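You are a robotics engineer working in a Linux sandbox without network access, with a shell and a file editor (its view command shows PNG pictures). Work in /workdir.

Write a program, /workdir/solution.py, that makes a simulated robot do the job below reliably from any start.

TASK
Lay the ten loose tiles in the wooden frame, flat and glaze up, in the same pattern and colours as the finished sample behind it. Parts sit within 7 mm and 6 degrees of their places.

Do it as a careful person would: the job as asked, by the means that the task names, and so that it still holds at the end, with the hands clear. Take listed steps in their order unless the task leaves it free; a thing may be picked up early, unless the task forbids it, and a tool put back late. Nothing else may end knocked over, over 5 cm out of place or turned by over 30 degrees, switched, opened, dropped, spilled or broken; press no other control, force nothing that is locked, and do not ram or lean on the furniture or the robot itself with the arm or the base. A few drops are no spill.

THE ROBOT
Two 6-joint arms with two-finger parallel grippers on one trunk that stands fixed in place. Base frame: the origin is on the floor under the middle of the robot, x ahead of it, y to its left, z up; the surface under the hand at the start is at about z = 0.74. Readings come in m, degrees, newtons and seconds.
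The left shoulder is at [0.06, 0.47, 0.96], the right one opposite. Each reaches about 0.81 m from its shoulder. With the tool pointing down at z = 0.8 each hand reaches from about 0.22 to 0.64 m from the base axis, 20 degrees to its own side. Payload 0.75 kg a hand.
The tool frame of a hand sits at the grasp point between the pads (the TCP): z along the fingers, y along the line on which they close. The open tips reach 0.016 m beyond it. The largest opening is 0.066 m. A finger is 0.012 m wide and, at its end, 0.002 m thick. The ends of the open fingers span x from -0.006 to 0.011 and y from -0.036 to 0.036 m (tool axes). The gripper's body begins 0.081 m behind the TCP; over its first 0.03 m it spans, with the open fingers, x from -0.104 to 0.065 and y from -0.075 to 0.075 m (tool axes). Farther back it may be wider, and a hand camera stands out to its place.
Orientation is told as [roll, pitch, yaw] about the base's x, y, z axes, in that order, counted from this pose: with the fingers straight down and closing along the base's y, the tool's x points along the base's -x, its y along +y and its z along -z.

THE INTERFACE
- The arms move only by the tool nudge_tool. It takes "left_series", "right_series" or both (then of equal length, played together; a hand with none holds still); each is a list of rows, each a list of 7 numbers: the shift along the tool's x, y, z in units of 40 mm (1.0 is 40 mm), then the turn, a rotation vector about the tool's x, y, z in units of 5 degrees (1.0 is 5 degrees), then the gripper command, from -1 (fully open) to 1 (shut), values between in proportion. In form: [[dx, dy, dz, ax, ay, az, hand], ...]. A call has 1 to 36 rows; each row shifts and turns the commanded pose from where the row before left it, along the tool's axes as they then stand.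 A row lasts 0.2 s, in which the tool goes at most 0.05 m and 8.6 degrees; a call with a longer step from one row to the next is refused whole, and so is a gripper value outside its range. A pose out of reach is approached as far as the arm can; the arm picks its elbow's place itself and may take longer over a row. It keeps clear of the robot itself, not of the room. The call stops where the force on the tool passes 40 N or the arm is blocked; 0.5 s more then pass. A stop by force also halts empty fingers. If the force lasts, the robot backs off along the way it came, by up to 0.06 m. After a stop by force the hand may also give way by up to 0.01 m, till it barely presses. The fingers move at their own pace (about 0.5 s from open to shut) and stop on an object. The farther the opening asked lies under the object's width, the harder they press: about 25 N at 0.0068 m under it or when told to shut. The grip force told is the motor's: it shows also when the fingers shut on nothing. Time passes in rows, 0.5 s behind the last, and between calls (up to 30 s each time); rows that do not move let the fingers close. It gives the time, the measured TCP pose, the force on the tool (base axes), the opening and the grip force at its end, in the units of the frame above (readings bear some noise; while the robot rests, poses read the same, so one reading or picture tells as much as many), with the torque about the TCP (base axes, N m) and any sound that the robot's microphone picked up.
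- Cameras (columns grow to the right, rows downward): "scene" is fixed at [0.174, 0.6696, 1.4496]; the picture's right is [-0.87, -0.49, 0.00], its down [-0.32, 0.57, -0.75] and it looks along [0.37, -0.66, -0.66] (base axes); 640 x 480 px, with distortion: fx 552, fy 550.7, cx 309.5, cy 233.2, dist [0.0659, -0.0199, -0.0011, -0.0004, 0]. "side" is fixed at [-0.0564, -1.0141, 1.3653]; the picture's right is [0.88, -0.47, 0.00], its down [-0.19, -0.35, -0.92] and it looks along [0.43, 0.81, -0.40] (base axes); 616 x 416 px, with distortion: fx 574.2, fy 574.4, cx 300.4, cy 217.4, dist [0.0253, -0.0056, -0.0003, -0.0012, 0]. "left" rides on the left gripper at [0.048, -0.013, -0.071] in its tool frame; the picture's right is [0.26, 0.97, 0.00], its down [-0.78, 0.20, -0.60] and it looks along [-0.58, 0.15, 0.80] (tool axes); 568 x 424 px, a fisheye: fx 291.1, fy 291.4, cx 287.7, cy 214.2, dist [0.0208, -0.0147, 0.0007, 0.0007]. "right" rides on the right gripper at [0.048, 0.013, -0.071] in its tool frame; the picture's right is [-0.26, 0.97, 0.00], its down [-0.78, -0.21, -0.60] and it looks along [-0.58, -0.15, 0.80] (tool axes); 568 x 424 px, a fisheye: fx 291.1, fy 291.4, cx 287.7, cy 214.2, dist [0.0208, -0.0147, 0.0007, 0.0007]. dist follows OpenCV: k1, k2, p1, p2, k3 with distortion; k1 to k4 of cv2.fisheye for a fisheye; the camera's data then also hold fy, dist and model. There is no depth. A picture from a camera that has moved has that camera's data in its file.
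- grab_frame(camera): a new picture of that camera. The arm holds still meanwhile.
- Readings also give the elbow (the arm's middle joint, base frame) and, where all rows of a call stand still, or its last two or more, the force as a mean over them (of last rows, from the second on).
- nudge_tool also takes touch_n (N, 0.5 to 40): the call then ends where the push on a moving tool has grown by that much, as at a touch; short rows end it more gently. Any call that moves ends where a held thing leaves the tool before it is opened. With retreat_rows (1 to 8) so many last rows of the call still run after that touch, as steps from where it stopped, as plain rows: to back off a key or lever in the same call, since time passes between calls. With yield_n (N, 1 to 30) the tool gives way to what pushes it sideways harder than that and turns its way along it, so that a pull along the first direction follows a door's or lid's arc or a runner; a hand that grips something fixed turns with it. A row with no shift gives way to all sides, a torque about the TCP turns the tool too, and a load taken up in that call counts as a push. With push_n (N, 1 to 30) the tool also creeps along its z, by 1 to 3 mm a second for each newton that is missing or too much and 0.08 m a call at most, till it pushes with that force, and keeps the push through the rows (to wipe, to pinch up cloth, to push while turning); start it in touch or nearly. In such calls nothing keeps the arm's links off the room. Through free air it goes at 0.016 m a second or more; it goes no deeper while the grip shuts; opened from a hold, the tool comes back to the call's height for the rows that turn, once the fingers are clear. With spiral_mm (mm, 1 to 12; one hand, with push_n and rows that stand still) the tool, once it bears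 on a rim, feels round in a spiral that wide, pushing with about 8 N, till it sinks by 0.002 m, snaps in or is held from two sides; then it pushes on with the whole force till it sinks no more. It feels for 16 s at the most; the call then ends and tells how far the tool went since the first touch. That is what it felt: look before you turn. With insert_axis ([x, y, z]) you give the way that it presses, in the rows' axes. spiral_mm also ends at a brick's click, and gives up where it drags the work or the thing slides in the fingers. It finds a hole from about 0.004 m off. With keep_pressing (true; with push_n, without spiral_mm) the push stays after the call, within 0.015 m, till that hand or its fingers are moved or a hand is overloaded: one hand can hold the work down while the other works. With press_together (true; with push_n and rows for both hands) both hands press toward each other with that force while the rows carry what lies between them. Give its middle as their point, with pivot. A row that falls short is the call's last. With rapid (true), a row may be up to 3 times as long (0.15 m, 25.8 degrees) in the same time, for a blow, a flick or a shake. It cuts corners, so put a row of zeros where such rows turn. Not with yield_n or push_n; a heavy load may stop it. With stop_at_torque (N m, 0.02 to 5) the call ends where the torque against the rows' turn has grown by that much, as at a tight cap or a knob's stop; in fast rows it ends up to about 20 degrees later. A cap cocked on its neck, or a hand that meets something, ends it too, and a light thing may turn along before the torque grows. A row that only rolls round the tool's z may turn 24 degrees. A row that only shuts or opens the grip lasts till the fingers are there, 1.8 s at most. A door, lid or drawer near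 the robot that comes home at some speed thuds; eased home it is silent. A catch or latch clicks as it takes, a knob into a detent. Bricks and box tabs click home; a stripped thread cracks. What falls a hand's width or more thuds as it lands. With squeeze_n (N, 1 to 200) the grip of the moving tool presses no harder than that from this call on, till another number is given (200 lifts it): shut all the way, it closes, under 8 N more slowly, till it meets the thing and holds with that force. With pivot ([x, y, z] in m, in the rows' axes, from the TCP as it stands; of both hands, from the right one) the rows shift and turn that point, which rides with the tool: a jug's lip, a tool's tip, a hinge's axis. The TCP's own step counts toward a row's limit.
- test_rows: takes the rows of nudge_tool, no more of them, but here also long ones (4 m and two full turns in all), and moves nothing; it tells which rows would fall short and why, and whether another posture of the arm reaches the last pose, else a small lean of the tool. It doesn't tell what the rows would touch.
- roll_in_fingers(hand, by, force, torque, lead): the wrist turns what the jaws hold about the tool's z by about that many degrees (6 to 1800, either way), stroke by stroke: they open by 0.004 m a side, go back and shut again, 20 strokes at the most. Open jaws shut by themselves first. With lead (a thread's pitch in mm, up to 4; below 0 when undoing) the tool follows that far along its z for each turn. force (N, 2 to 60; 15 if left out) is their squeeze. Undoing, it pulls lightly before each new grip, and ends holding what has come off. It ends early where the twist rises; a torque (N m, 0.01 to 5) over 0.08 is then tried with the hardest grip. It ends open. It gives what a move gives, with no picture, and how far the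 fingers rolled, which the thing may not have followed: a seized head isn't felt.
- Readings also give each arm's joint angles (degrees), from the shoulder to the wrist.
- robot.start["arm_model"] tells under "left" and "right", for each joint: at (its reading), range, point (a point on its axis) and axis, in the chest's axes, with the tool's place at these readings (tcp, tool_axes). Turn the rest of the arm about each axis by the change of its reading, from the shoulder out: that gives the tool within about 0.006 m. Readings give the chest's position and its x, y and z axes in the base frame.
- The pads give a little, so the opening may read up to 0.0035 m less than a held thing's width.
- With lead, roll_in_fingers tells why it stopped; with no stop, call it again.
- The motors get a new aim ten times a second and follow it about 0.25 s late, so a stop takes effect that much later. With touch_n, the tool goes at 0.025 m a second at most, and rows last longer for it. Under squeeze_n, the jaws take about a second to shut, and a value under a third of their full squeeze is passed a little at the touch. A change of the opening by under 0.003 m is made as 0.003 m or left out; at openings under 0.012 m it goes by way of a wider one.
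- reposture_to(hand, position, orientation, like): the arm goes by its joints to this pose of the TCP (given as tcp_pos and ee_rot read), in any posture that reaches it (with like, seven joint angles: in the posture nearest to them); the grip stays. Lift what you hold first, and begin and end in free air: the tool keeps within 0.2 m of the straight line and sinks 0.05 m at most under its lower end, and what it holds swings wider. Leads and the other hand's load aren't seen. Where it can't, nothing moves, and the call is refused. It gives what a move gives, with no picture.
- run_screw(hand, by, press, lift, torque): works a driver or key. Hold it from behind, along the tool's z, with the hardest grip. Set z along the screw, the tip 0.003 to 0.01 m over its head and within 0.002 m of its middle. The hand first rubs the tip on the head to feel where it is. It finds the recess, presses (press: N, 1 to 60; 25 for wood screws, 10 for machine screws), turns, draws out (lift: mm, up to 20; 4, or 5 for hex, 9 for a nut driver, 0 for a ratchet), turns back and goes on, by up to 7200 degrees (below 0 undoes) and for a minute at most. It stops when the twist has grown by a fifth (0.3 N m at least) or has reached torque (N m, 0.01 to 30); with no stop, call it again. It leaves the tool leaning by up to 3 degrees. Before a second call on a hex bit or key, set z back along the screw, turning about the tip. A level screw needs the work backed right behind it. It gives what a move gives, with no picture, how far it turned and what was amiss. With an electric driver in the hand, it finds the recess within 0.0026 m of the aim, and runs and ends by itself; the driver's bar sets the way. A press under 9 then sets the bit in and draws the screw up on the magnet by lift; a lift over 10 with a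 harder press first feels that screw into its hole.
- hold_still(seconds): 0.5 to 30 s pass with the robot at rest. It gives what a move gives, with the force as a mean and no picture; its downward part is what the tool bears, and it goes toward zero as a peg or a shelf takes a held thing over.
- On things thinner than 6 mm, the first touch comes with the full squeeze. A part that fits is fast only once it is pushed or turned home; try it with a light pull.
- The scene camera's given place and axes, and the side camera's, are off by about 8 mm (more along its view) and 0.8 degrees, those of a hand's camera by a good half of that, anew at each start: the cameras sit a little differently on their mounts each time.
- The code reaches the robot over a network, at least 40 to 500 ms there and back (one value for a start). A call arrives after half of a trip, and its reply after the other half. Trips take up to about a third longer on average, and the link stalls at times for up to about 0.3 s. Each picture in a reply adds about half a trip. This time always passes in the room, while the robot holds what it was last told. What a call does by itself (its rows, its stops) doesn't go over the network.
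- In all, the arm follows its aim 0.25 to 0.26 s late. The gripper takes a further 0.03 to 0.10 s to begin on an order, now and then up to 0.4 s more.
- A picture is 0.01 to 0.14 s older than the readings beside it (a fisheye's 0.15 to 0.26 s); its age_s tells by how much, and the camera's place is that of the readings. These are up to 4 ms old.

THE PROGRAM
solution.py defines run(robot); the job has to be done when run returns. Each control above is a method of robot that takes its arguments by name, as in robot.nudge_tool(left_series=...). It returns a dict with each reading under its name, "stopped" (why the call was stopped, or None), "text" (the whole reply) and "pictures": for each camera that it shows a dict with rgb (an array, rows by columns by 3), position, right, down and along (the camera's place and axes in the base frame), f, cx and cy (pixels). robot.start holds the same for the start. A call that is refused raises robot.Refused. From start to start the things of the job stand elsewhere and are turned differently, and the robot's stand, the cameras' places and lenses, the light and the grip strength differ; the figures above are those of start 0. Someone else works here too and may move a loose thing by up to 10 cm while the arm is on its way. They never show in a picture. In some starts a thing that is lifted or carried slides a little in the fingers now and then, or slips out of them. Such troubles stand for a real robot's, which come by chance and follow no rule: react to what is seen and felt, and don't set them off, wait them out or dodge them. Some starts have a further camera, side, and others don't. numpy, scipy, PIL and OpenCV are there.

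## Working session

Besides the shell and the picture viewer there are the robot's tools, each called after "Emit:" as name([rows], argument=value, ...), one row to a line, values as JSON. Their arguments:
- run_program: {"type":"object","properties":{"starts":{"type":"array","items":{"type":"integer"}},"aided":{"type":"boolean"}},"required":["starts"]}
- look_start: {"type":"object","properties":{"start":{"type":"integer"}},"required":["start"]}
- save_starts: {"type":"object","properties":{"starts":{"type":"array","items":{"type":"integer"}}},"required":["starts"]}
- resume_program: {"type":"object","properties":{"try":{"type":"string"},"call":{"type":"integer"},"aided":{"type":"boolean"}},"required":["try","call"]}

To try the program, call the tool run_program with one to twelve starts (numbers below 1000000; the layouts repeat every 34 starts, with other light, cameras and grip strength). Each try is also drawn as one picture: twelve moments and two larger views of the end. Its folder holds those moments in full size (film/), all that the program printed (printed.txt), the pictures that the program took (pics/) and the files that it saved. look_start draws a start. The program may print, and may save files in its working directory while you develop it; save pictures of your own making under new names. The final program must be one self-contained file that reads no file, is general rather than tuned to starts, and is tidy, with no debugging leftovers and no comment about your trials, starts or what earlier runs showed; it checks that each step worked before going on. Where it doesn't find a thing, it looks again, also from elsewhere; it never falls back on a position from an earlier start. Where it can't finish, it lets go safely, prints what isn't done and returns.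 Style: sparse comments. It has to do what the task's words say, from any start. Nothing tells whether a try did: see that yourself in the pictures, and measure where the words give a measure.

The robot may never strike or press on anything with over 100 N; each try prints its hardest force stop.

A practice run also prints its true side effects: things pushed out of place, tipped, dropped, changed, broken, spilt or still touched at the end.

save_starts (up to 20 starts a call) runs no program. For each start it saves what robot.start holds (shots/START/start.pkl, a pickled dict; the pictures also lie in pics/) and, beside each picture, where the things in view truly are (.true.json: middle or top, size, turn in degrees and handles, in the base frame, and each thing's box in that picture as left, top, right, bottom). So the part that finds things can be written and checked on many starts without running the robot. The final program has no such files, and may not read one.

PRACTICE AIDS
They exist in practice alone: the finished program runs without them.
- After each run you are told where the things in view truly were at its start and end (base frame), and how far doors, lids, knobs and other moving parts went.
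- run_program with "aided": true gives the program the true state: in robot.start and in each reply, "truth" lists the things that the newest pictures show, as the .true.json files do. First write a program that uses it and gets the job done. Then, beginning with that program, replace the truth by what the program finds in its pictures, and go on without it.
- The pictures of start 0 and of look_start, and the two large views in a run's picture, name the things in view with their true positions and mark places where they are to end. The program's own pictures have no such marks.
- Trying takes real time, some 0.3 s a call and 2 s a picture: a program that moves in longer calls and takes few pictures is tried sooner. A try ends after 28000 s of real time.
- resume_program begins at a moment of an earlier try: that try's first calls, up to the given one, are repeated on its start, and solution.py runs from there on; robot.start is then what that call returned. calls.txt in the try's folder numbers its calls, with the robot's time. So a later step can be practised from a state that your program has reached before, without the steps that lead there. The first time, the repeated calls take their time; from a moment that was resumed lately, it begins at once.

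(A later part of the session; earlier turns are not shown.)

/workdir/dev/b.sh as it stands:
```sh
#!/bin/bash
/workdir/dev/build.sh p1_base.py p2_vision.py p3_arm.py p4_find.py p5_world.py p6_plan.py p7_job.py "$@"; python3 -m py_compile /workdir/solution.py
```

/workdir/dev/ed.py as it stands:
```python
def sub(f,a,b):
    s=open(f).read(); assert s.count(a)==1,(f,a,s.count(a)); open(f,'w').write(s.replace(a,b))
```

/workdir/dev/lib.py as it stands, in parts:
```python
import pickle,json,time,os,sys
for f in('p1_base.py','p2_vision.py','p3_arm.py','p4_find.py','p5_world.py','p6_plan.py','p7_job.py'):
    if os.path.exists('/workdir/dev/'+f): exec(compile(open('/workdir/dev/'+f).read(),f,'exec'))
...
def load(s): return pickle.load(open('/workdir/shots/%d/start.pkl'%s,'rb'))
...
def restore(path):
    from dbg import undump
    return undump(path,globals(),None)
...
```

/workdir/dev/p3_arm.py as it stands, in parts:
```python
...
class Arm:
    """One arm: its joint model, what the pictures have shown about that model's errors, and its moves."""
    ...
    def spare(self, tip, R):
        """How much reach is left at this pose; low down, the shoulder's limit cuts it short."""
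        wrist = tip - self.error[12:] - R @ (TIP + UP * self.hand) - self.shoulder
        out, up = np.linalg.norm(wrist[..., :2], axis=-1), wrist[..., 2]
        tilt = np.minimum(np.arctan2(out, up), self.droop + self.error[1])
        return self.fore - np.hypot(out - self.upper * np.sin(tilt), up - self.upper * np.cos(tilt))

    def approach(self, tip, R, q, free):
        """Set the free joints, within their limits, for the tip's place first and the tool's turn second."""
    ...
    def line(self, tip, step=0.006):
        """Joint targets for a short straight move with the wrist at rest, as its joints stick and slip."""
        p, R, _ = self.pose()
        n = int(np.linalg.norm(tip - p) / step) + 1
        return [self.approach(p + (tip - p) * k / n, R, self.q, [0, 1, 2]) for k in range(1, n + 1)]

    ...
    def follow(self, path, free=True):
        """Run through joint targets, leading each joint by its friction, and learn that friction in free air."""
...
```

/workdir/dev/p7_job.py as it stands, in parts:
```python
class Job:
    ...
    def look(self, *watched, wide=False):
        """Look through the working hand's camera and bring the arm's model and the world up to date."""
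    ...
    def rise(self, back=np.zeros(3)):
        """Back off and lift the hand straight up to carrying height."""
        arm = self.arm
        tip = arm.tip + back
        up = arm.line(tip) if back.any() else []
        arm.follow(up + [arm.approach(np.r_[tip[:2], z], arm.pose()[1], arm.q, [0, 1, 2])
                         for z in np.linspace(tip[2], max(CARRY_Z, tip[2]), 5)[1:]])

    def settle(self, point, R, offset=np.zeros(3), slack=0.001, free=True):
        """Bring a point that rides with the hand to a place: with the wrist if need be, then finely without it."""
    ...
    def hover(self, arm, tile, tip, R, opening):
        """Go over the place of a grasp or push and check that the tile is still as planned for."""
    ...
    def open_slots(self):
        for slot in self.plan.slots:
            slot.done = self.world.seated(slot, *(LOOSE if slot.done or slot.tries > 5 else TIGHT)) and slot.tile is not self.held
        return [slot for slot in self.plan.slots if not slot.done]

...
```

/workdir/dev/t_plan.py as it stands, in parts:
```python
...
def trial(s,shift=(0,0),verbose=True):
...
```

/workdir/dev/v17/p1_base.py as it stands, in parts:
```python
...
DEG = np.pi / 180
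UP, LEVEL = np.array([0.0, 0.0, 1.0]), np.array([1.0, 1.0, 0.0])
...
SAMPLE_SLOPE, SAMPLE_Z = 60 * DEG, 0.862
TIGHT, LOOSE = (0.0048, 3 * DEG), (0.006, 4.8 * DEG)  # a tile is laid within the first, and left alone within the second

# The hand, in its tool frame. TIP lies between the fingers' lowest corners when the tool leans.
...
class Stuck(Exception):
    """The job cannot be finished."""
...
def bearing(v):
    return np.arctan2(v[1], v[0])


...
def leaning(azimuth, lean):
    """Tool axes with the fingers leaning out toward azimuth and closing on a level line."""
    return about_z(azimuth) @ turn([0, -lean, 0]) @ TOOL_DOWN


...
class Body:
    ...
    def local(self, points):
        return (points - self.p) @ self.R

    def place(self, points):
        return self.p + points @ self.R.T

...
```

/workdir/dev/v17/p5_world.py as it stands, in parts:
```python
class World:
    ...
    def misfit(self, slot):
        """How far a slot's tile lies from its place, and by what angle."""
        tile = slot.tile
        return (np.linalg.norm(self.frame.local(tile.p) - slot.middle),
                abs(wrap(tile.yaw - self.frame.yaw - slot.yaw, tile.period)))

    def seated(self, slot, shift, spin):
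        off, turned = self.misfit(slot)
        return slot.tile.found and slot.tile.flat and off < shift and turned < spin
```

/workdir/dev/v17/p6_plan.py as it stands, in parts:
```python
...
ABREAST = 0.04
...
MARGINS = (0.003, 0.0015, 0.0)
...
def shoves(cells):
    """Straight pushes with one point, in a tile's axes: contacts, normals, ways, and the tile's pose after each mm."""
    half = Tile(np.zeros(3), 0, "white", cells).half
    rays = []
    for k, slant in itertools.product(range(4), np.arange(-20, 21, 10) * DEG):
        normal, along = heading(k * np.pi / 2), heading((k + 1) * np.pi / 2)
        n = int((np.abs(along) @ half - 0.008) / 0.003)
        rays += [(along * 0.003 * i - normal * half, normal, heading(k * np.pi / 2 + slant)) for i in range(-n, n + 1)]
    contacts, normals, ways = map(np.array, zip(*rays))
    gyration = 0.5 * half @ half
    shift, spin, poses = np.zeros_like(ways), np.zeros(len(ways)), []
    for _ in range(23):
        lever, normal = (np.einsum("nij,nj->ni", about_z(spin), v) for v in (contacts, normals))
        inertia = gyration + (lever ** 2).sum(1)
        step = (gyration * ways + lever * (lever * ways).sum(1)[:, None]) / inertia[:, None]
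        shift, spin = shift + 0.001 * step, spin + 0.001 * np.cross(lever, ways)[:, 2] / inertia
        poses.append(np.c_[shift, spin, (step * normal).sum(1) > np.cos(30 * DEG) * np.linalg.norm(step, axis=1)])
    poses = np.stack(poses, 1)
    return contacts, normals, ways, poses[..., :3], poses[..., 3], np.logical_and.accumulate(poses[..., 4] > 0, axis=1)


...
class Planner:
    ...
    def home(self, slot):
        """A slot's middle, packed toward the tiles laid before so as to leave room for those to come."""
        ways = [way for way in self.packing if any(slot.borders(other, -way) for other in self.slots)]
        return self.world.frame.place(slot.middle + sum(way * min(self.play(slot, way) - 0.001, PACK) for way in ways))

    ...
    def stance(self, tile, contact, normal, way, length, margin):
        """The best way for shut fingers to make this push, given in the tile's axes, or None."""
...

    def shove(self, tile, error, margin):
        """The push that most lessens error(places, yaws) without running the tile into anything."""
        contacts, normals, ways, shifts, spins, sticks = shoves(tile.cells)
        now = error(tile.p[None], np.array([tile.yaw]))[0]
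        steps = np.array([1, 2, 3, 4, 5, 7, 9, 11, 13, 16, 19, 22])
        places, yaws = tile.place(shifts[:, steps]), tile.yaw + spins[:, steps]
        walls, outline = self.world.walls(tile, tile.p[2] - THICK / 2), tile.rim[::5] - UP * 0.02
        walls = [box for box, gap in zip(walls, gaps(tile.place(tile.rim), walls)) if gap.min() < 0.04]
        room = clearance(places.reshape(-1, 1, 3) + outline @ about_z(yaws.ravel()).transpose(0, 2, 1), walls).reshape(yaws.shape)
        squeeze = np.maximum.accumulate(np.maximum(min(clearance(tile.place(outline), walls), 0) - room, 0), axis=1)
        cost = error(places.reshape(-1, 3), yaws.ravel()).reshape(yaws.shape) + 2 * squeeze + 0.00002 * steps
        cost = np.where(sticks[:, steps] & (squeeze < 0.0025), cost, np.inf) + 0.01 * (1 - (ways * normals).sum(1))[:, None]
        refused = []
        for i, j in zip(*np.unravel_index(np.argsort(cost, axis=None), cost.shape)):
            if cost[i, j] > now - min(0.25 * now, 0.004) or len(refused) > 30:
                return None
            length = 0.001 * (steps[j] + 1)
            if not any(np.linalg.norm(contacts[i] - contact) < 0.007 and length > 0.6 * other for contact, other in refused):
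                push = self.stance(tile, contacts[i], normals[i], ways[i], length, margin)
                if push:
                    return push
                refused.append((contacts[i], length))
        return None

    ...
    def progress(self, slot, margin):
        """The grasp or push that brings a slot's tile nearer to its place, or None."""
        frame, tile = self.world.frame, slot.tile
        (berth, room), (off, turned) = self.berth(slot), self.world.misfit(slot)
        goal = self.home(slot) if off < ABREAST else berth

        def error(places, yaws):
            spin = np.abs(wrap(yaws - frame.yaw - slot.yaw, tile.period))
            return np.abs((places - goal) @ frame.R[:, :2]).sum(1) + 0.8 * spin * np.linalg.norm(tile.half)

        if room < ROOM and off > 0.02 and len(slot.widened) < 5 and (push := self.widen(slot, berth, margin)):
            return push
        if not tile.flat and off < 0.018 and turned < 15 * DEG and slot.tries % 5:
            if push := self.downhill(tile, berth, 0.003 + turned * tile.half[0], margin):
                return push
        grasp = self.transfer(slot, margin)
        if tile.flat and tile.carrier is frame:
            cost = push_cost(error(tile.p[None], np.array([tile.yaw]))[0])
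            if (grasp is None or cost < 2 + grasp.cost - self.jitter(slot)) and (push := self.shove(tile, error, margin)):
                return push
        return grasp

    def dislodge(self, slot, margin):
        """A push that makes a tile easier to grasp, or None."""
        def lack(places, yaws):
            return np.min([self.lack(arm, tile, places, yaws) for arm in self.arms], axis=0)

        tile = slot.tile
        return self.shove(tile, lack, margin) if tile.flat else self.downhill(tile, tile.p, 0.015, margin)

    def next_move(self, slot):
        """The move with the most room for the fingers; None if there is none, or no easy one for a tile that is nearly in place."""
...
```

```bash
cd /workdir/dev; cat > reach.py <<'E'
from lib import *
class Rb: start=load(0)
L,Rr=[Arm(Rb,h) for h in('left','right')]
print(L.upper,L.fore,L.hand,L.droop/DEG,L.shoulder,L.low/DEG,L.high/DEG)
F=np.array([0.595,0.01,0.771])
for nm,arm,off in(('Yl centre',L,(78,78)),('Yl grip11',L,(67,78)),('Yl near edge',L,(53,78)),('Yl side mid',L,(78,46)),('Yl side near',L,(61,46)),('Yl top corner',L,(58,91)),
   ('Yr grip11',Rr,(67,-78)),('Yr near',Rr,(53,-78)),('Yr side mid',Rr,(78,-46)),('B centre',Rr,(78,-26)),('B near',Rr,(53,-26)),('B near L',L,(53,-26)),('B side -y mid',Rr,(78,-58)),('B side +y mid',L,(78,6)),('B side +y near',L,(61,6)),('B top corner',Rr,(58,-44)),('W grip34',L,(18,26)),('W near',L,(1,26))):
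    p=F+np.r_[off,0]/1e3; az=bearing(p-arm.shoulder)
    print('%-16s'%nm,np.array([arm.spare(p,leaning(az,l*DEG)) for l in(37,47,52,55)])*1e3,'az0',np.array([arm.spare(p,leaning(0,l*DEG)) for l in(47,52)])*1e3,'az90',np.array([arm.spare(p,leaning(-arm.side*np.pi/2,l*DEG)) for l in(47,52)])*1e3)
E
python3 reach.py; grep -h " err " ../runs/01[678]_start*/log.txt | cut -d' ' -f3- | awk '{print $1,$3,$4,$5,$(NF-2),$(NF-1),$NF}' | tr -d '[],' | awk '{printf "%s %s %s %s | %s %s %s\n",substr($1,1,1),$2,$3,$4,$5,$6,$7}' | paste - - - - | head -20; grep -h SURVEY ../runs/01[678]_start*/log.txt | cut -d' ' -f5-8 | paste - - - -
```

```text
0.30581778888743544 0.299985632989315 0.19972468550482184 80.52963906222519 [0.06 0.47 0.96] [-170.  -103.3   16.  -170.  -100.  -170. ] [170.   69.3 164.  170.  121.  170. ]
Yl centre        [-5.06 17.08 24.67 27.95] az0 [-9.91 -4.64] az90 [-63.59 -62.79]
Yl grip11        [ 4.06 25.94 33.33 36.47] az0 [-1.81  3.23] az90 [-53.6  -52.85]
Yl near edge     [15.57 37.11 44.23 47.17] az0 [ 8.36 13.09] az90 [-40.96 -40.25]
Yl side mid      [-22.14   0.41   8.34  11.86] az0 [-30.03 -24.78] az90 [-75.23 -73.8 ]
Yl side near     [-8.39 13.83 21.49 24.82] az0 [-17.92 -13.  ] az90 [-60.07 -58.68]
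Yl top corner    [18.26 39.72 46.77 49.66] az0 [12.79 17.62] az90 [-41.   -40.56]
Yr grip11        [-6.5  15.66 23.28 26.58] az0 [-14.27  -9.23] az90 [-60.74 -59.58]
Yr near          [ 4.85 26.71 34.08 37.2 ] az0 [-4.29  0.45] az90 [-48.22 -47.1 ]
Yr side mid      [-33.19 -10.39  -2.27   1.4 ] az0 [-42.97 -37.73] az90 [-83.07 -81.25]
B centre         [-44.73 -21.68 -13.37  -9.57] az0 [-56.4  -51.19] az90 [-91.48 -89.29]
B near           [-25.13  -2.5    5.48   9.04] az0 [-39.35 -34.6 ] az90 [-69.73 -67.56]
B near L         [-44.9  -21.85 -13.54  -9.73] az0 [-62.23 -57.52] az90 [-84.71 -81.92]
B side -y mid    [-26.44  -3.79   4.21   7.79] az0 [-35.07 -29.83] az90 [-78.25 -76.67]
B side +y mid    [-44.86 -21.81 -13.5   -9.69] az0 [-56.55 -51.34] az90 [-91.59 -89.39]
B side +y near   [-31.5   -8.73  -0.64   3.01] az0 [-44.9 -40. ] az90 [-76.77 -74.59]
B top corner     [-18.41   4.05  11.91  15.38] az0 [-30.37 -25.51] az90 [-66.28 -64.46]
W grip34         [13.82 35.41 42.58 45.55] az0 [-2.33  1.69] az90 [-30.78 -29.1 ]
W near           [26.79 47.96 54.79 57.52] az0 [ 8.61 12.24] az90 [-16.24 -14.61]
l -1.57 0.48 -0.38 | -10.91 11.66 4.89	r 1.53 0.26 -0.54 | -4.42 12.76 1.9	l 0.9 0.43 -0.73 | 6.33 -8.46 1.85	r -0.61 0.08 -0.04 | 0.3 -6.82 3.7
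l -0.27 0.0 -0.42 | 1.27 -8.33 0.88	r -2.66 -7.19 3.4 | 31.7 54.8 -82.0	l -1.29 0.03 0.01 | 4.65 -13.47 3.62	r 1.96 0.52 -0.54 | 23.76 -13.37 3.73
l 0.08 0.26 -0.37 | -1.01 -3.58 3.09	r 0.43 0.32 -0.16 | -6.61 -2.56 3.92	l -0.06 0.26 -0.06 | -7.23 1.82 5.11	r -1.02 -0.17 -0.1 | -18.31 -3.89 0.78
l 1.07 0.46 -0.65 | -6.57 -6.13 2.9	r -1.95 0.17 0.02 | -4.11 -2.9 4.19	l 0.63 0.41 -0.28 | -3.37 -8.53 3.7	r -0.68 0.13 -0.28 | 2.02 -5.35 2.95
l -2.32 0.3 -0.0 | -2.68 -3.31 6.45	r 0.37 0.85 -0.5 | -4.38 0.25 6.4	l -0.25 0.87 -0.48 | -15.82 -17.01 7.2	r 1.52 0.64 -0.37 | 1.36 -9.41 5.73
l -0.36 0.27 -0.27 | -1.08 1.99 3.89	r 1.08 0.12 -0.41 | -19.23 6.35 1.08	l -0.66 -0.15 0.12 | 8.15 1.43 3.31	r -0.74 0.24 -0.37 | -2.9 -0.93 3.17
l -0.47 -0.11 -0.17 | 1.76 -10.09 1.51	r 0.15 0.06 -0.39 | -12.9 -17.48 1.7	l 0.8 0.15 -0.14 | 4.03 -5.62 2.44	r 0.9 0.07 -0.09 | 0.47 -4.05 2.29
l -0.58 0.06 0.18 | -1.13 -4.39 3.78	r -0.0 -0.06 -0.3 | 7.48 -5.99 0.92	l 0.84 0.46 -0.38 | 6.0 3.3 3.27	r 1.2 0.2 -0.15 | 11.01 6.04 2.98
l 1.06 0.05 0.0 | -0.31 -16.36 2.87	r 0.44 0.28 -0.44 | -1.75 -19.4 2.63	l 0.03 0.18 0.02 | -4.65 -3.22 3.9	r -0.12 -0.08 0.0 | -6.39 -6.35 2.44
l -0.8 0.37 0.25 | -1.02 -2.58 6.35	r -1.44 -0.29 -0.23 | 7.97 -8.77 1.09	l -0.84 0.62 -0.46 | 3.27 -10.88 6.43	r 0.95 0.26 -0.47 | 11.22 -10.18 2.02
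l 0.36 0.18 0.01 | -1.67 -14.55 3.63	r 0.33 0.22 -0.6 | 8.5 -13.32 0.9	l 0.41 0.05 0.13 | 0.79 -0.8 4.0	r -0.47 -0.06 0.0 | -2.99 -6.81 2.05
l 0.32 0.1 -0.28 | -9.44 -8.27 2.02	r 0.44 0.17 -0.05 | 21.7 -15.17 2.47	l 0.26 0.34 -0.09 | 4.83 15.98 3.78	r 0.85 0.16 -0.26 | -6.98 18.46 1.7
l 1.12 0.22 -0.11 | 1.94 4.57 4.38	r -1.76 -0.23 0.3 | -27.4 0.85 2.23	l 1.53 0.04 0.03 | -0.84 -7.82 2.24	r -0.18 0.23 -0.54 | 5.5 -7.61 1.8
[541.1, 29.1, 764.0] 0.68	[551.2, 2.7, 764.0] -0.33	[545.0, -2.2, 764.0] -0.25	[558.4, 1.8, 764.0] 0.75
[546.3, 10.4, 764.0] 0.19	[579.8, 4.8, 764.0] -0.81	[540.4, 6.0, 764.0] -0.65	[541.4, 8.2, 764.0] 0.2
[544.9, 11.5, 764.0] 0.57	[541.7, 5.2, 764.0] 0.8	[588.7, 10.3, 764.0] -0.35	[549.9, -44.1, 764.0] -0.41
[545.8, -3.9, 764.0] -0.19	[548.2, 8.2, 764.0] 0.25	[550.9, 8.3, 764.0] 0.19	[554.5, 22.4, 764.0] 0.49
[539.4, -60.3, 764.0] -0.25	[545.1, 3.1, 764.0] -0.39	[552.9, 13.7, 764.0] 0.4	[555.5, 7.2, 764.0] 0.89
[550.2, -2.4, 764.0] -0.08	[544.0, 2.9, 764.0] -0.52	[596.0, 4.0, 764.0] 0.1	[544.5, 28.3, 764.0] -0.12
[534.6, 5.6, 764.0] -1.15	[547.6, -45.6, 764.0] -0.14		
```

```bash
cd /workdir/dev; grep -v "^   \|landing" ../runs/017_start25/log.txt | sed -n '12,70p' | cut -c1-230
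```

```text
[16 41s]   stock 10 readings 2
[18 46s]   stock 10 readings 3
[18 46s] SURVEY frame [596.0, 4.0, 764.0] 0.1 readings 3 
[18 46s] left err [0.32, 0.1, -0.28, -1.19, -2.08, -0.49] [-3.42, -1.53, -0.59] [-0.42, 0.01, 0.05] [-9.44, -8.27, 2.02]
[18 46s] right err [0.44, 0.17, -0.05, 1.28, 5.18, -1.09] [-5.65, 0.48, 4.57] [-0.02, 0.13, -0.05] [21.7, -15.17, 2.47]
[18 46s] 
[18 46s] PICK left Y1#4(50.2,352.3,-7.0 y86.1 t0.0 fit0.79/24) az-3 lean47 cost 2.64 pt [0.0, 11.0, 0.0] open 66.0
[20 53s]   look l fit 0.69 tip [37.6, 352.4, 36.4] Y1#4(50.1,351.9,-7.0 y86.1 t0.0 fit0.48/20) true+(-0.1,-1.9,0.0 y-0.1 t0)
[26 59s]   look l fit 0.52 tip [39.0, 351.0, -6.5] Y1#4(50.5,352.2,-7.0 y85.7 t0.0 fit0.38/14) true+(-0.5,-2.2,0.0 y0.3 t0)
[29 63s]   look l fit 0.82 tip [39.5, 349.0, 33.4] Y1#4(49.1,348.7,34.4 y85.8 t1.9 fit0.59/9) true+(0.9,-2.7,-1.4 y0.2 t3)
[29 63s] SET the yellow tile at row 1, column 1 slot [78.0, 78.0, 5.0] hold [-6.89, 0.33, 6.62] gap 48.7
[31 67s]   look l fit 0.73 tip [49.6, 72.5, 36.5] Y1#4(58.7,72.5,36.2 y90.3 t2.8 fit0.79/5) true+(0.3,-0.5,-1.2 y-0.3 t2)
[35 71s]   look l fit 0.72 tip [50.4, 73.3, 18.7] Y1#4(59.7,73.5,18.9 y90.2 t0.8 fit0.71/5) true+(-0.7,-0.5,0.1 y-0.2 t1)
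[38 73s]   look l fit 0.74 tip [52.7, 73.1, 10.6] Y1#4(61.7,73.3,10.8 y90.3 t0.6 fit0.72/5) true+(-0.7,-0.3,-0.8 y-0.3 t1)
[41 76s]   look l fit 0.69 tip [61.5, 77.8, 15.0] Y1#4(70.6,78.2,15.4 y91.0 t0.9 fit0.62/6) true+(0.4,-0.2,-0.4 y0.0 t2)
[44 79s]   look l fit 0.69 tip [63.5, 76.1, 12.9] Y1#4(72.6,76.4,13.3 y91.1 t1.0 fit0.65/5) true+(-0.6,-0.4,-0.3 y-0.1 t1)
[48 82s]   look l fit 0.74 tip [73.4, 67.0, 43.2] Y1#4(75.8,70.0,5.0 y93.7 t0.0 fit0.62/20) true+(0.2,-0.0,0.0 y-0.7 t0)
[48 82s]   misfit [8.27, 3.68]
[48 82s] PUSH left Y1#4(75.8,70.0,5.0 y93.7 t0.0 fit0.62/20) true+(0.2,-0.0,0.0 y-0.7 t0) az-33 lean47 cost 0.38 dir23 len4.0 at [12.0, 25.0, 0.3]
[50 88s]   look l fit 0.71 tip [40.6, 77.8, 37.4] Y1#4(77.5,70.7,5.0 y93.5 t0.0 fit0.57/25) true+(-1.5,-0.7,0.0 y-0.5 t0)
[55 93s]   look l fit 0.78 tip [42.8, 79.0, 5.3] Y1#4(78.1,69.9,5.0 y92.6 t0.0 fit0.40/1) true+(-2.1,0.1,0.0 y0.4 t0)
[59 97s]   look l fit 0.72 tip [45.5, 80.1, 38.2] Y1#4(79.8,70.5,5.0 y90.6 t0.0 fit0.52/24) true+(-1.8,-0.5,0.0 y0.4 t0)
[59 97s] PUSH left Y1#4(79.8,70.5,5.0 y90.6 t0.0 fit0.52/24) true+(-1.8,-0.5,0.0 y0.4 t0) az-30 lean54 cost 1.75 dir-89 len23.0 at [25.0, -15.0, 2.4]
[61 100s]   look l fit 0.73 tip [93.1, 99.2, 38.9] Y1#4(79.0,70.3,5.0 y90.2 t0.0 fit0.58/24) true+(-1.0,-0.3,0.0 y0.8 t0)
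[66 105s]   look l fit 0.61 tip [94.0, 99.3, 7.5] Y1#4(79.6,69.4,5.0 y90.3 t0.0 fit0.46/39) true+(-1.6,0.6,0.0 y0.7 t0)
[70 110s] UPSET something has moved
[70 110s]   look l fit 0.62 tip [98.7, 74.8, 40.0] Y1#4(79.1,49.5,5.0 y90.4 t0.0 fit0.03/18)LOST true+(-1.1,20.5,0.0 y0.6 t0)
[70 110s] RECOVER
[72 112s]   look l fit 0.68 tip [98.9, 74.9, 40.5]
[72 112s] SEARCH Y1#4(79.2,49.5,5.0 y90.4 t0.0 fit0.03/18)LOST true+(-1.2,20.5,0.0 y0.6 t0)
[74 116s]   look l fit 0.68 tip [-73.7, 136.1, 139.8]
[76 121s]   look l fit 0.84 tip [-25.7, 161.2, 116.4]
[76 121s]   -> Y1#4(78.9,70.4,5.0 y0.8 t0.0 fit0.03/18) true+(-0.9,-0.4,0.0 y0.2 t0)
[76 121s] PUSH left Y1#4(78.9,70.4,5.0 y0.8 t0.0 fit0.03/18) true+(-0.9,-0.4,0.0 y0.2 t0) az-30 lean54 cost 1.91 dir-88 len23.0 at [15.0, 25.0, 2.4]
[78 126s]   look l fit 0.72 tip [92.6, 99.4, 36.6] Y1#4(79.1,70.2,5.0 y0.6 t0.0 fit0.54/32) true+(-1.1,-0.2,0.0 y0.4 t0)
[83 131s]   look l fit 0.60 tip [93.9, 96.7, 9.0] Y1#4(79.8,69.1,5.0 y0.3 t0.0 fit0.44/39) true+(-1.8,-0.1,0.0 y0.7 t0)
[87 137s]   look l fit 0.78 tip [96.4, 76.6, 39.0] Y1#4(74.5,51.8,5.0 y-12.9 t0.0 fit0.71/15) true+(-0.5,-0.8,0.0 y0.9 t0)
[87 137s] PUSH left Y1#4(74.5,51.8,5.0 y-12.9 t0.0 fit0.71/15) true+(-0.5,-0.8,0.0 y0.9 t0) az-31 lean54 cost 0.94 dir-92 len6.0 at [15.0, 25.0, 0.3]
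[89 138s]   look l fit 0.78 tip [93.3, 81.4, 39.4] Y1#4(74.6,51.7,5.0 y-12.9 t0.0 fit0.70/19) true+(-0.6,-0.7,0.0 y0.9 t0)
[94 144s]   look l fit 0.74 tip [94.3, 83.1, 5.3] Y1#4(75.7,50.3,5.0 y-12.9 t0.0 fit0.57/29) true+(-1.7,0.7,0.0 y0.9 t0)
[97 148s]   look l fit 0.78 tip [96.7, 71.3, 38.4] Y1#4(73.6,48.4,5.0 y-16.4 t0.0 fit0.74/16) true+(-0.6,-1.4,0.0 y0.4 t0)
[97 148s] SEARCH Y1#4(73.6,48.4,5.0 y-16.4 t0.0 fit0.74/16)LOST true+(-0.6,-1.4,0.0 y0.4 t0)
[99 153s]   look l fit 0.69 tip [-77.2, 136.2, 137.9]
[99 153s]   -> Y1#4(73.8,47.4,5.0 y-15.6 t0.0 fit0.71/5) true+(-0.8,-0.4,0.0 y-0.4 t0)
[99 153s] SEARCH Y1#4(73.8,47.4,5.0 y-15.6 t0.0 fit0.71/5)LOST true+(-0.8,-0.4,0.0 y-0.4 t0)
[101 155s]   look l fit 0.74 tip [-78.9, 135.1, 138.1]
[101 155s]   -> Y1#4(73.4,47.9,5.0 y-15.5 t0.0 fit0.76/5) true+(-0.4,-0.9,0.0 y-0.5 t0)
[101 155s] SEARCH Y1#4(73.4,47.9,5.0 y-15.5 t0.0 fit0.76/5)LOST true+(-0.4,-0.9,0.0 y-0.5 t0)
[103 157s]   look l fit 0.69 tip [-79.4, 136.5, 136.6]
[103 157s]   -> Y1#4(73.6,47.5,5.0 y-15.2 t0.0 fit0.72/5) true+(-0.6,-0.5,0.0 y-0.8 t0)
[103 157s] SEARCH Y1#4(73.6,47.5,5.0 y-15.2 t0.0 fit0.72/5)LOST true+(-0.6,-0.5,0.0 y-0.8 t0)
[105 159s]   look l fit 0.68 tip [-77.2, 136.5, 137.0]
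[105 159s]   -> Y1#4(73.7,47.6,5.0 y-15.5 t0.0 fit0.70/4) true+(-0.7,-0.6,0.0 y-0.5 t0)
[105 159s] SEARCH Y1#4(73.7,47.6,5.0 y-15.5 t0.0 fit0.70/4)LOST true+(-0.7,-0.6,0.0 y-0.5 t0)
[107 161s]   look l fit 0.73 tip [-77.3, 136.2, 135.8]
[107 161s]   -> Y1#4(73.5,47.9,5.0 y-15.7 t0.0 fit0.75/5) true+(-0.5,-0.9,0.0 y-0.3 t0)
[107 161s] SEARCH Y1#4(73.5,47.9,5.0 y-15.7 t0.0 fit0.75/5)LOST true+(-0.5,-0.9,0.0 y-0.3 t0)
[109 163s]   look l fit 0.68 tip [-78.1, 136.7, 135.5]
[109 163s]   -> Y1#4(73.5,47.5,5.0 y-15.6 t0.0 fit0.76/4) true+(-0.5,-0.5,0.0 y-0.4 t0)
```

```bash
cd /workdir/dev; cat > o.py <<'E'
RESUME = ('017_start25', 59)
def _drag(self, slot):
    arm, tile, frame = self.arm, slot.tile, self.world.frame
    L = self.robot.log
    for press, dy, dx in ((0.010, 0.008, 0), (0.016, -0.008, 0), (0.006, 0.008, 0), (0.012, 0, -0.01)):
        spot = lambda: tile.p + np.array([-0.018, 0.008, 0.005])
        R = leaning(bearing(spot() - arm.shoulder), 47 * DEG)
        self.hover(arm, tile, spot(), R, 0)
        self.settle(spot() + UP * 0.005, R)
        self.look(tile)
        touch = spot() - UP * press
        down = arm.line(touch); way = np.array([dx, dy, 0])
        along = [arm.approach(touch + way * s, R, down[-1], [0, 1, 2]) for s in np.linspace(0, 1, 4)]
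        f0 = arm.state['left_ft_force']
        arm.follow(down + along, False)
        L('DRAGGED', press * 1e3, way * 1e3, 'tip', frame.local(arm.tip) * 1e3, 'from', frame.local(spot()) * 1e3, f0, arm.state['left_ft_force'])
        self.stirred = [tile]; tile.p = tile.p + way / 2
        self.rise(); self.look(tile)
    raise Stuck('test')
Job.advance = _drag
E
./b.sh h1.py o.py
```

```text
(no output)
```

Emit:
resume_program(try="017_start25", call=59, aided=true)

```text
start 25: the program ran to its end; ended at 143 s after 37 calls; force stops 0; side effects: none; picture: runs/019_start25/film.png
truly, at the start (base frame, m): oblong tile middle [0.515, 0.245, 0.757], turned -87.0 degrees; square tile middle [0.55, 0.36, 0.757], turned -85.0 degrees; oblong tile middle [0.583, -0.192, 0.757], turned -90.0 degrees; oblong tile middle [0.685, 0.245, 0.757], turned -93.0 degrees; oblong tile middle [0.685, -0.225, 0.757], turned -88.0 degrees; oblong tile middle [0.515, -0.225, 0.757], turned -86.0 degrees; oblong tile middle [0.6, 0.245, 0.757], turned -91.0 degrees; square tile middle [0.645, 0.36, 0.757], turned -94.0 degrees; square tile middle [0.645, -0.34, 0.757], turned -87.0 degrees; square tile middle [0.54, -0.327, 0.757], turned 161.0 degrees; wooden frame middle [0.595, 0.01, 0.761], turned -90.0 degrees; tile kit board middle [0.605, 0.01, 0.746], turned -90.0 degrees
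truly, at the end (base frame, m): oblong tile middle [0.515, 0.245, 0.757], turned -87.0 degrees; square tile middle [0.55, 0.36, 0.757], turned -85.0 degrees; oblong tile middle [0.583, -0.192, 0.757], turned -90.0 degrees; oblong tile middle [0.685, 0.245, 0.757], turned -93.0 degrees; oblong tile middle [0.685, -0.225, 0.757], turned -88.0 degrees; oblong tile middle [0.515, -0.225, 0.757], turned -86.0 degrees; oblong tile middle [0.6, 0.245, 0.757], turned -91.0 degrees; square tile middle [0.673, 0.08, 0.769], turned -89.0 degrees; square tile middle [0.645, -0.34, 0.757], turned -87.0 degrees; square tile middle [0.54, -0.327, 0.757], turned 161.0 degrees
Stopped, as test. Not laid: the yellow tile at row 1, column 1; the white tile at row 2, column 1; the white tile at row 1, column 2; the blue tile at row 1, column 3; the yellow tile at row 1, column 4; the green tile at row 2, column 3; the green tile at row 3, column 2; the green tile at row 4, column 1; the blue tile at row 4, column 3; the white tile at row 3, column 4.
calls 96 clock 143.3
```

```bash
cd /workdir/dev; cut -c1-230 ../runs/019_start25/log.txt
```

```text
[61 99s]   look l fit 0.76 tip [58.6, 78.5, 39.4] Y1#4(79.5,70.5,5.0 y90.8 t0.0 fit0.56/29) true+(-1.5,-0.5,0.0 y0.2 t0)
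[65 103s]   look l fit 0.74 tip [62.5, 78.7, 16.7] Y1#4(80.2,70.5,5.0 y90.6 t0.0 fit0.52/25) true+(-2.2,-0.5,0.0 y0.4 t0)
[66 106s] DRAGGED 10.0 [0.0, 8.0, 0.0] tip [68.2, 84.3, 11.6] from [62.3, 78.6, 10.0] [4.4, -2.9, -4.1] [9.2, -7.1, 0.9]
[68 108s]   look l fit 0.74 tip [68.9, 84.1, 36.5] Y1#4(79.6,70.5,5.0 y90.7 t0.0 fit0.59/32) true+(-1.6,-0.5,0.0 y0.3 t0)
[70 109s]   look l fit 0.76 tip [58.2, 79.5, 37.1] Y1#4(79.6,70.5,5.0 y90.7 t0.0 fit0.57/29) true+(-1.6,-0.5,0.0 y0.3 t0)
[74 113s]   look l fit 0.75 tip [61.7, 79.2, 14.1] Y1#4(80.3,70.3,5.0 y90.1 t0.0 fit0.53/22) true+(-2.3,-0.3,0.0 y0.9 t0)
[75 116s] DRAGGED 16.0 [0.0, -8.0, 0.0] tip [69.4, 65.8, 11.5] from [62.3, 78.4, 10.0] [9.0, -5.3, -4.9] [-6.1, 4.7, 8.8]
[77 117s]   look l fit 0.74 tip [67.0, 65.6, 35.2] Y1#4(79.6,70.6,5.0 y90.9 t0.0 fit0.52/31) true+(-1.6,-0.6,0.0 y0.1 t0)
[79 119s]   look l fit 0.76 tip [61.9, 81.0, 37.5] Y1#4(79.6,70.4,5.0 y90.7 t0.0 fit0.58/30) true+(-1.6,-0.4,0.0 y0.3 t0)
[83 123s]   look l fit 0.75 tip [61.6, 78.7, 13.8] Y1#4(80.1,70.4,5.0 y90.3 t0.0 fit0.52/22) true+(-2.1,-0.4,0.0 y0.7 t0)
[84 125s] DRAGGED 6.0 [0.0, 8.0, 0.0] tip [64.3, 84.7, 11.7] from [62.2, 78.5, 10.0] [9.8, -5.6, -4.6] [9.7, -5.8, -2.0]
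[86 127s]   look l fit 0.73 tip [62.5, 86.8, 36.7] Y1#4(79.9,70.3,5.0 y90.4 t0.0 fit0.56/30) true+(-1.9,-0.3,0.0 y0.6 t0)
[88 129s]   look l fit 0.76 tip [60.4, 77.8, 39.1] Y1#4(79.8,70.4,5.0 y90.6 t0.0 fit0.57/29) true+(-1.8,-0.4,0.0 y0.4 t0)
[92 133s]   look l fit 0.74 tip [60.5, 79.3, 15.4] Y1#4(80.3,70.4,5.0 y90.3 t0.0 fit0.48/22) true+(-2.3,-0.4,0.0 y0.7 t0)
[93 136s] DRAGGED 12.0 [-10.0, 0.0, 0.0] tip [53.6, 72.8, 10.9] from [62.4, 78.5, 10.0] [10.0, -7.8, -3.5] [6.9, -4.7, 0.1]
[95 137s]   look l fit 0.75 tip [53.9, 73.6, 36.6] Y1#4(79.7,70.4,5.0 y90.6 t0.0 fit0.51/26) true+(-1.7,-0.4,0.0 y0.4 t0)
[95 137s] STUCK test
[96 143s] END cpu 1.38
```

```bash
cd /workdir/dev; : > o.py; cat > d3.py <<'E'
from lib import *
job,slot=restore('/workdir/runs/017_start25/s059.pkl')
pl,w=job.plan,job.world; t=slot.tile; a=job.arms[0]
print(a.error[:6]/DEG,a.error[12:]*1e3,w.frame.p)
for off in((78,46),(70,46),(61,46),(61,41),(53,78)):
    p=w.frame.place(np.r_[off,7]/1e3); az=bearing(p-a.shoulder)
    print(off,np.array([a.spare(p,leaning(az,l*DEG)) for l in(47,54)])*1e3)
n=np.round(np.array([0,1,0])@t.R); al=np.round(np.array([1,0,0])@t.R)
for x in(-0.021,-0.017,-0.012,-0.006,0):
  for sl in (0,20,30):
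    r=[pl.stance(t,al*x-n*t.half,n,np.cos(sl*DEG)*n+np.sin(sl*DEG)*al,0.006,m) for m in MARGINS]
    print(x,sl,[None if p is None else (round(bearing(p.axes[:,2])/DEG),round(np.arccos(-p.axes[2,2])/DEG),p.standoff) for p in r])
E
python3 d3.py; cat t_plan.py
```

```text
[ 0.33  0.25 -0.26 -1.3  -2.27 -0.47] [-7.98 -7.38  2.97] [0.6  0.   0.76]
(78, 46) [-5.96  4.48]
(70, 46) [ 0.4  10.66]
(61, 46) [ 7.51 17.56]
(61, 41) [ 4.79 14.92]
(53, 78) [30.7  39.99]
-0.021 0 [None, (-35, 54, 0.007), (-35, 54, 0.007)]
-0.021 20 [(-35, 54, 0.007), (-35, 54, 0.007), (-35, 54, 0.007)]
-0.021 30 [(-35, 54, 0.007), (-35, 54, 0.007), (-35, 47, 0.007)]
-0.017 0 [None, None, (-35, 54, 0.007)]
-0.017 20 [None, (-35, 54, 0.007), (-35, 54, 0.007)]
-0.017 30 [None, (-35, 54, 0.007), (-35, 54, 0.007)]
-0.012 0 [None, None, None]
-0.012 20 [None, None, (-35, 54, 0.007)]
-0.012 30 [None, None, (-35, 54, 0.007)]
-0.006 0 [None, None, None]
-0.006 20 [None, None, None]
-0.006 30 [None, None, None]
0 0 [None, None, None]
0 20 [None, None, None]
0 30 [None, None, None]
from lib import *
import copy
PAT='YWBYWWGGWGGWGGBW'; HU=np.eye(4)[['WYGB'.index(k) for k in PAT]]
rng=np.random.default_rng(1)
def trial(s,shift=(0,0),verbose=True):
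    st=load(s)
    class Rb: start=st
    arms=[Arm(Rb,h) for h in('left','right')]
    tiles,frame=true_world(s)
    for b in tiles+[frame]: b.p[:2]+=shift
    w=World(frame); w.tiles=tiles
    job=Job(Rb); job.world=w; job.plan=plan=Planner(w,arms,best_pattern(HU,np.zeros((2,16)),tiles)); out=[]
    def shove(t,c,d,L,depth=0):
        for _ in range(int(L/0.0005)):
            r=t.R@(c*LEVEL); g=0.5*t.half@t.half; I=g+r@r; t.p=t.p+0.0005*(g*d+r*(r@d))/I; t.R=about_z(0.0005*np.cross(r,d)[2]/I)@t.R
            relax(t)
    def relax(t0):
        for it in range(6):
            hit=False
            for t in [x for x in tiles if x.carrier is frame]:
                P=t.place(t.rim)
                for o in [x for x in tiles if x is not t and x.carrier is frame]+[frame]:
                    q=o.local(P)[:,:2]
                    if o is frame: pen=np.abs(q)-FRAME_IN; i,k=np.unravel_index(pen.argmax(),pen.shape); n=-np.sign(q[i,k])*o.R[:,k]; d=pen[i,k]
                    else:
                        pen=o.half[:2]-np.abs(q); i=pen.min(1).argmax(); k=pen[i].argmin(); n=np.sign(q[i,k])*o.R[:,k]; d=pen[i,k]
                    if d>2e-5:
                        hit=True
                        for b,sg in([(t,1)] if o is frame else[(t,.5),(o,-.5)]):
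                            r=(P[i]-b.p)*LEVEL; g=0.5*b.half@b.half; m=np.cross(r,n)[2]; f=sg*d/(1+m*m/g); b.p=b.p+f*n; b.R=about_z(f*m/g)@b.R
            if not hit: break
    for it in range(60):
        slots=job.open_slots()
        if not slots: break
        slot=slots[0]; slot.tries+=1
        m=plan.next_move(slot)
        if m is None:
            if w.seated(slot,*LOOSE): slot.done=True; out.append('accept'); continue
            out.append('STUCK '+str(slot)); break
        plan.arm=m.arm; t=m.tile; nm=m.arm.name[0].upper()+':'+t.colour[0]
        if isinstance(m,Grasp):
            hold=-m.point@m.axes,m.axes.T; b,room=plan.berth(slot); l=plan.landing(m.arm,t,hold,plan.spots(slot),t.R@m.axes,0.0015)
            t.p=plan.snug(m.arm,slot,l,hold).place+rng.normal(size=3)*0.0005; t.R=about_z(rng.normal()*0.4*DEG)@l.R@hold[1]; w.lay(t); relax(t)
            if room<0 and verbose: out.append('\n'+str([(x.colour[0],np.round(frame.local(x.p)[:2]*1e3,1).tolist(),round(x.yaw/DEG)) for x in tiles if x.carrier is frame]))
            out.append('\n  %s%d%d lean%d back%d az%d short%d room%.1f'%(nm,*slot.spots[0],np.arccos(-l.R[2,2])/DEG,np.linalg.norm(m.point[:2])*1e3,bearing(l.R[:,2])/DEG,np.linalg.norm(l.place-b)*1e3,room*1e3))
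        else:
            L=np.linalg.norm(frame.place(m.end)-t.place(m.contact)); d=t.R@m.way
            shove(t,m.contact+np.cross(UP,m.way)*rng.normal()*0.0015,d,L+rng.normal()*0.001); w.lay(t)
            out.append('[%s%s push%d@%d az%d lean%d]'%(nm,'' if t is slot.tile else'*',L*1e3,bearing(d)/DEG,bearing(m.axes[:,2])/DEG,np.arccos(-m.axes[2,2])/DEG))
    mis=np.array([w.misfit(x) for x in plan.slots])*[1e3,1/DEG]
    print(s,shift,'moves',it,'max',mis.max(0),*(out if verbose else[o for o in out if 'STUCK' in o]))
if __name__=='__main__':
    for s in sys.argv[1:]:
        t0=time.time(); trial(int(s)); print(time.time()-t0)
```

```bash
cd /workdir/dev; cat > /tmp/e2.py <<'E'
import sys; sys.path.insert(0,'/workdir/dev')
from ed import sub
f='p6_plan.py'
sub(f,"@ half - 0.008) / 0.003)","@ half - 0.0065) / 0.003)")
sub(f,'''    def shove(self, tile, error, margin):
        """The push that most lessens error(places, yaws) without running the tile into anything."""''','''    def shove(self, tile, error, margin, care=1.0):
        """The push that most lessens error(places, yaws) without running the tile into anything; less care lets it rub along."""''')
sub(f,"+ 2 * squeeze + 0.00002 * steps","+ 2 * care * squeeze + 0.00002 * steps")
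sub(f,"now - min(0.25 * now, 0.004)","now - care * min(0.25 * now, 0.004)")
sub(f,'''        goal = self.home(slot) if off < ABREAST else berth

''','''        goal, care = self.home(slot) if off < ABREAST else berth, 1.0 if margin else 0.3

''')
sub(f,"+ 0.8 * spin * np.linalg.norm(tile.half)","+ 0.8 * care * spin * np.linalg.norm(tile.half)")
sub(f,"(push := self.shove(tile, error, margin)):","(push := self.shove(tile, error, margin, care)):")
sub(f,'''        """A push that makes a tile easier to grasp, or None."""
        def lack(places, yaws):
            return np.min([self.lack(arm, tile, places, yaws) for arm in self.arms], axis=0)
''','''        """A push that makes a tile easier to grasp, or None; near its slot only one that makes it easy."""
        def lack(places, yaws):
            least = np.min([self.lack(arm, tile, places, yaws) for arm in self.arms], axis=0)
            return least if self.world.misfit(slot)[0] > ABREAST else 0.02 * (least > 0)
''')
sub('p1_base.py','''TIGHT, LOOSE = (0.0048, 3 * DEG), (0.006, 4.8 * DEG)  # a tile is laid within the first, and left alone within the second
''','''# A tile is laid within TIGHT, left alone within LOOSE, and has to be within LIMIT.
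TIGHT, LOOSE, LIMIT = (0.0048, 3 * DEG), (0.006, 4.8 * DEG), (0.007, 6 * DEG)
''')
sub('p7_job.py','''            slot.done = self.world.seated(slot, *(LOOSE if slot.done or slot.tries > 5 else TIGHT)) and slot.tile is not self.held
''','''            bounds = LIMIT if slot.tries > 20 else LOOSE if slot.done or slot.tries > 5 else TIGHT
            slot.done = self.world.seated(slot, *bounds) and slot.tile is not self.held
''')
E
python3 /tmp/e2.py; cat > d3.py <<'E'
from lib import *
for n in (59,76):
    job,slot=restore('/workdir/runs/017_start25/s%03d.pkl'%n)
    pl,w=job.plan,job.world; t=slot.tile
    m=pl.next_move(slot); print(w.frame.local(t.p)*1e3, m and (t.R@m.contact*1e3,bearing(t.R@m.way)/DEG,np.linalg.norm(w.frame.place(m.end)-t.place(m.contact))*1e3))
E
python3 d3.py; python3 - <<'E'
import sys; sys.path.insert(0,'/workdir/dev')
from t_plan import *
for sh in (0.05,0.05,0.056,0.056,0.06,0.06): trial(0,(sh,0),False)
trial(0,(0.056,0))
E
```

```text
[79.83 70.46  5.  ] (array([-14.62, -25.22,   2.4 ]), np.float64(90.86647072900216), np.float64(2.9999999999999636))
[78.86 70.36  5.  ] (array([-17.53, -25.33,   2.4 ]), np.float64(111.06932902671794), np.float64(8.00000000000001))
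0 (0.05, 0) moves 22 max [3.12 0.43]
0 (0.05, 0) moves 22 max [3.07 0.74]
0 (0.056, 0) moves 24 max [3.18 1.93]
0 (0.056, 0) moves 24 max [2.54 2.63]
0 (0.06, 0) moves 28 max [3.47 1.36]
0 (0.06, 0) moves 26 max [3.65 2.66]
0 (0.056, 0) moves 24 max [3.19 1.24] 
  L:y00 lean47 back11 az0 short10 room5.4 [L:y push7@0 az-33 lean47] [L:w push20@157 az-16 lean37] [L:w push20@100 az-23 lean37] 
  L:w10 lean41 back34 az0 short0 room5.1 
  R:w01 lean41 back23 az89 short111 room5.4 
  L:w01 lean47 back34 az0 short12 room5.4 [L:w push8@0 az-38 lean47] 
  R:b02 lean47 back5 az0 short81 room5.4 [R:b push23@0 az41 lean47] [R:b push23@0 az40 lean47] [R:b push23@0 az39 lean47] [R:b push20@20 az37 lean54] 
  R:y03 lean47 back5 az0 short30 room2.9 [R:y push23@0 az35 lean47] [R:y push10@-3 az34 lean47] [R:g push23@-158 az18 lean37] 
  R:g12 lean47 back34 az89 short28 room2.8 [R:g push22@0 az14 lean47] [R:g push11@0 az38 lean47] 
  L:g21 lean47 back23 az-90 short0 room6.1 
  L:g30 lean29 back0 az-90 short0 room1.9 
  L:b32 lean41 back0 az-90 short0 room2.4 
  R:w23 lean29 back0 az0 short0 room2.4
```

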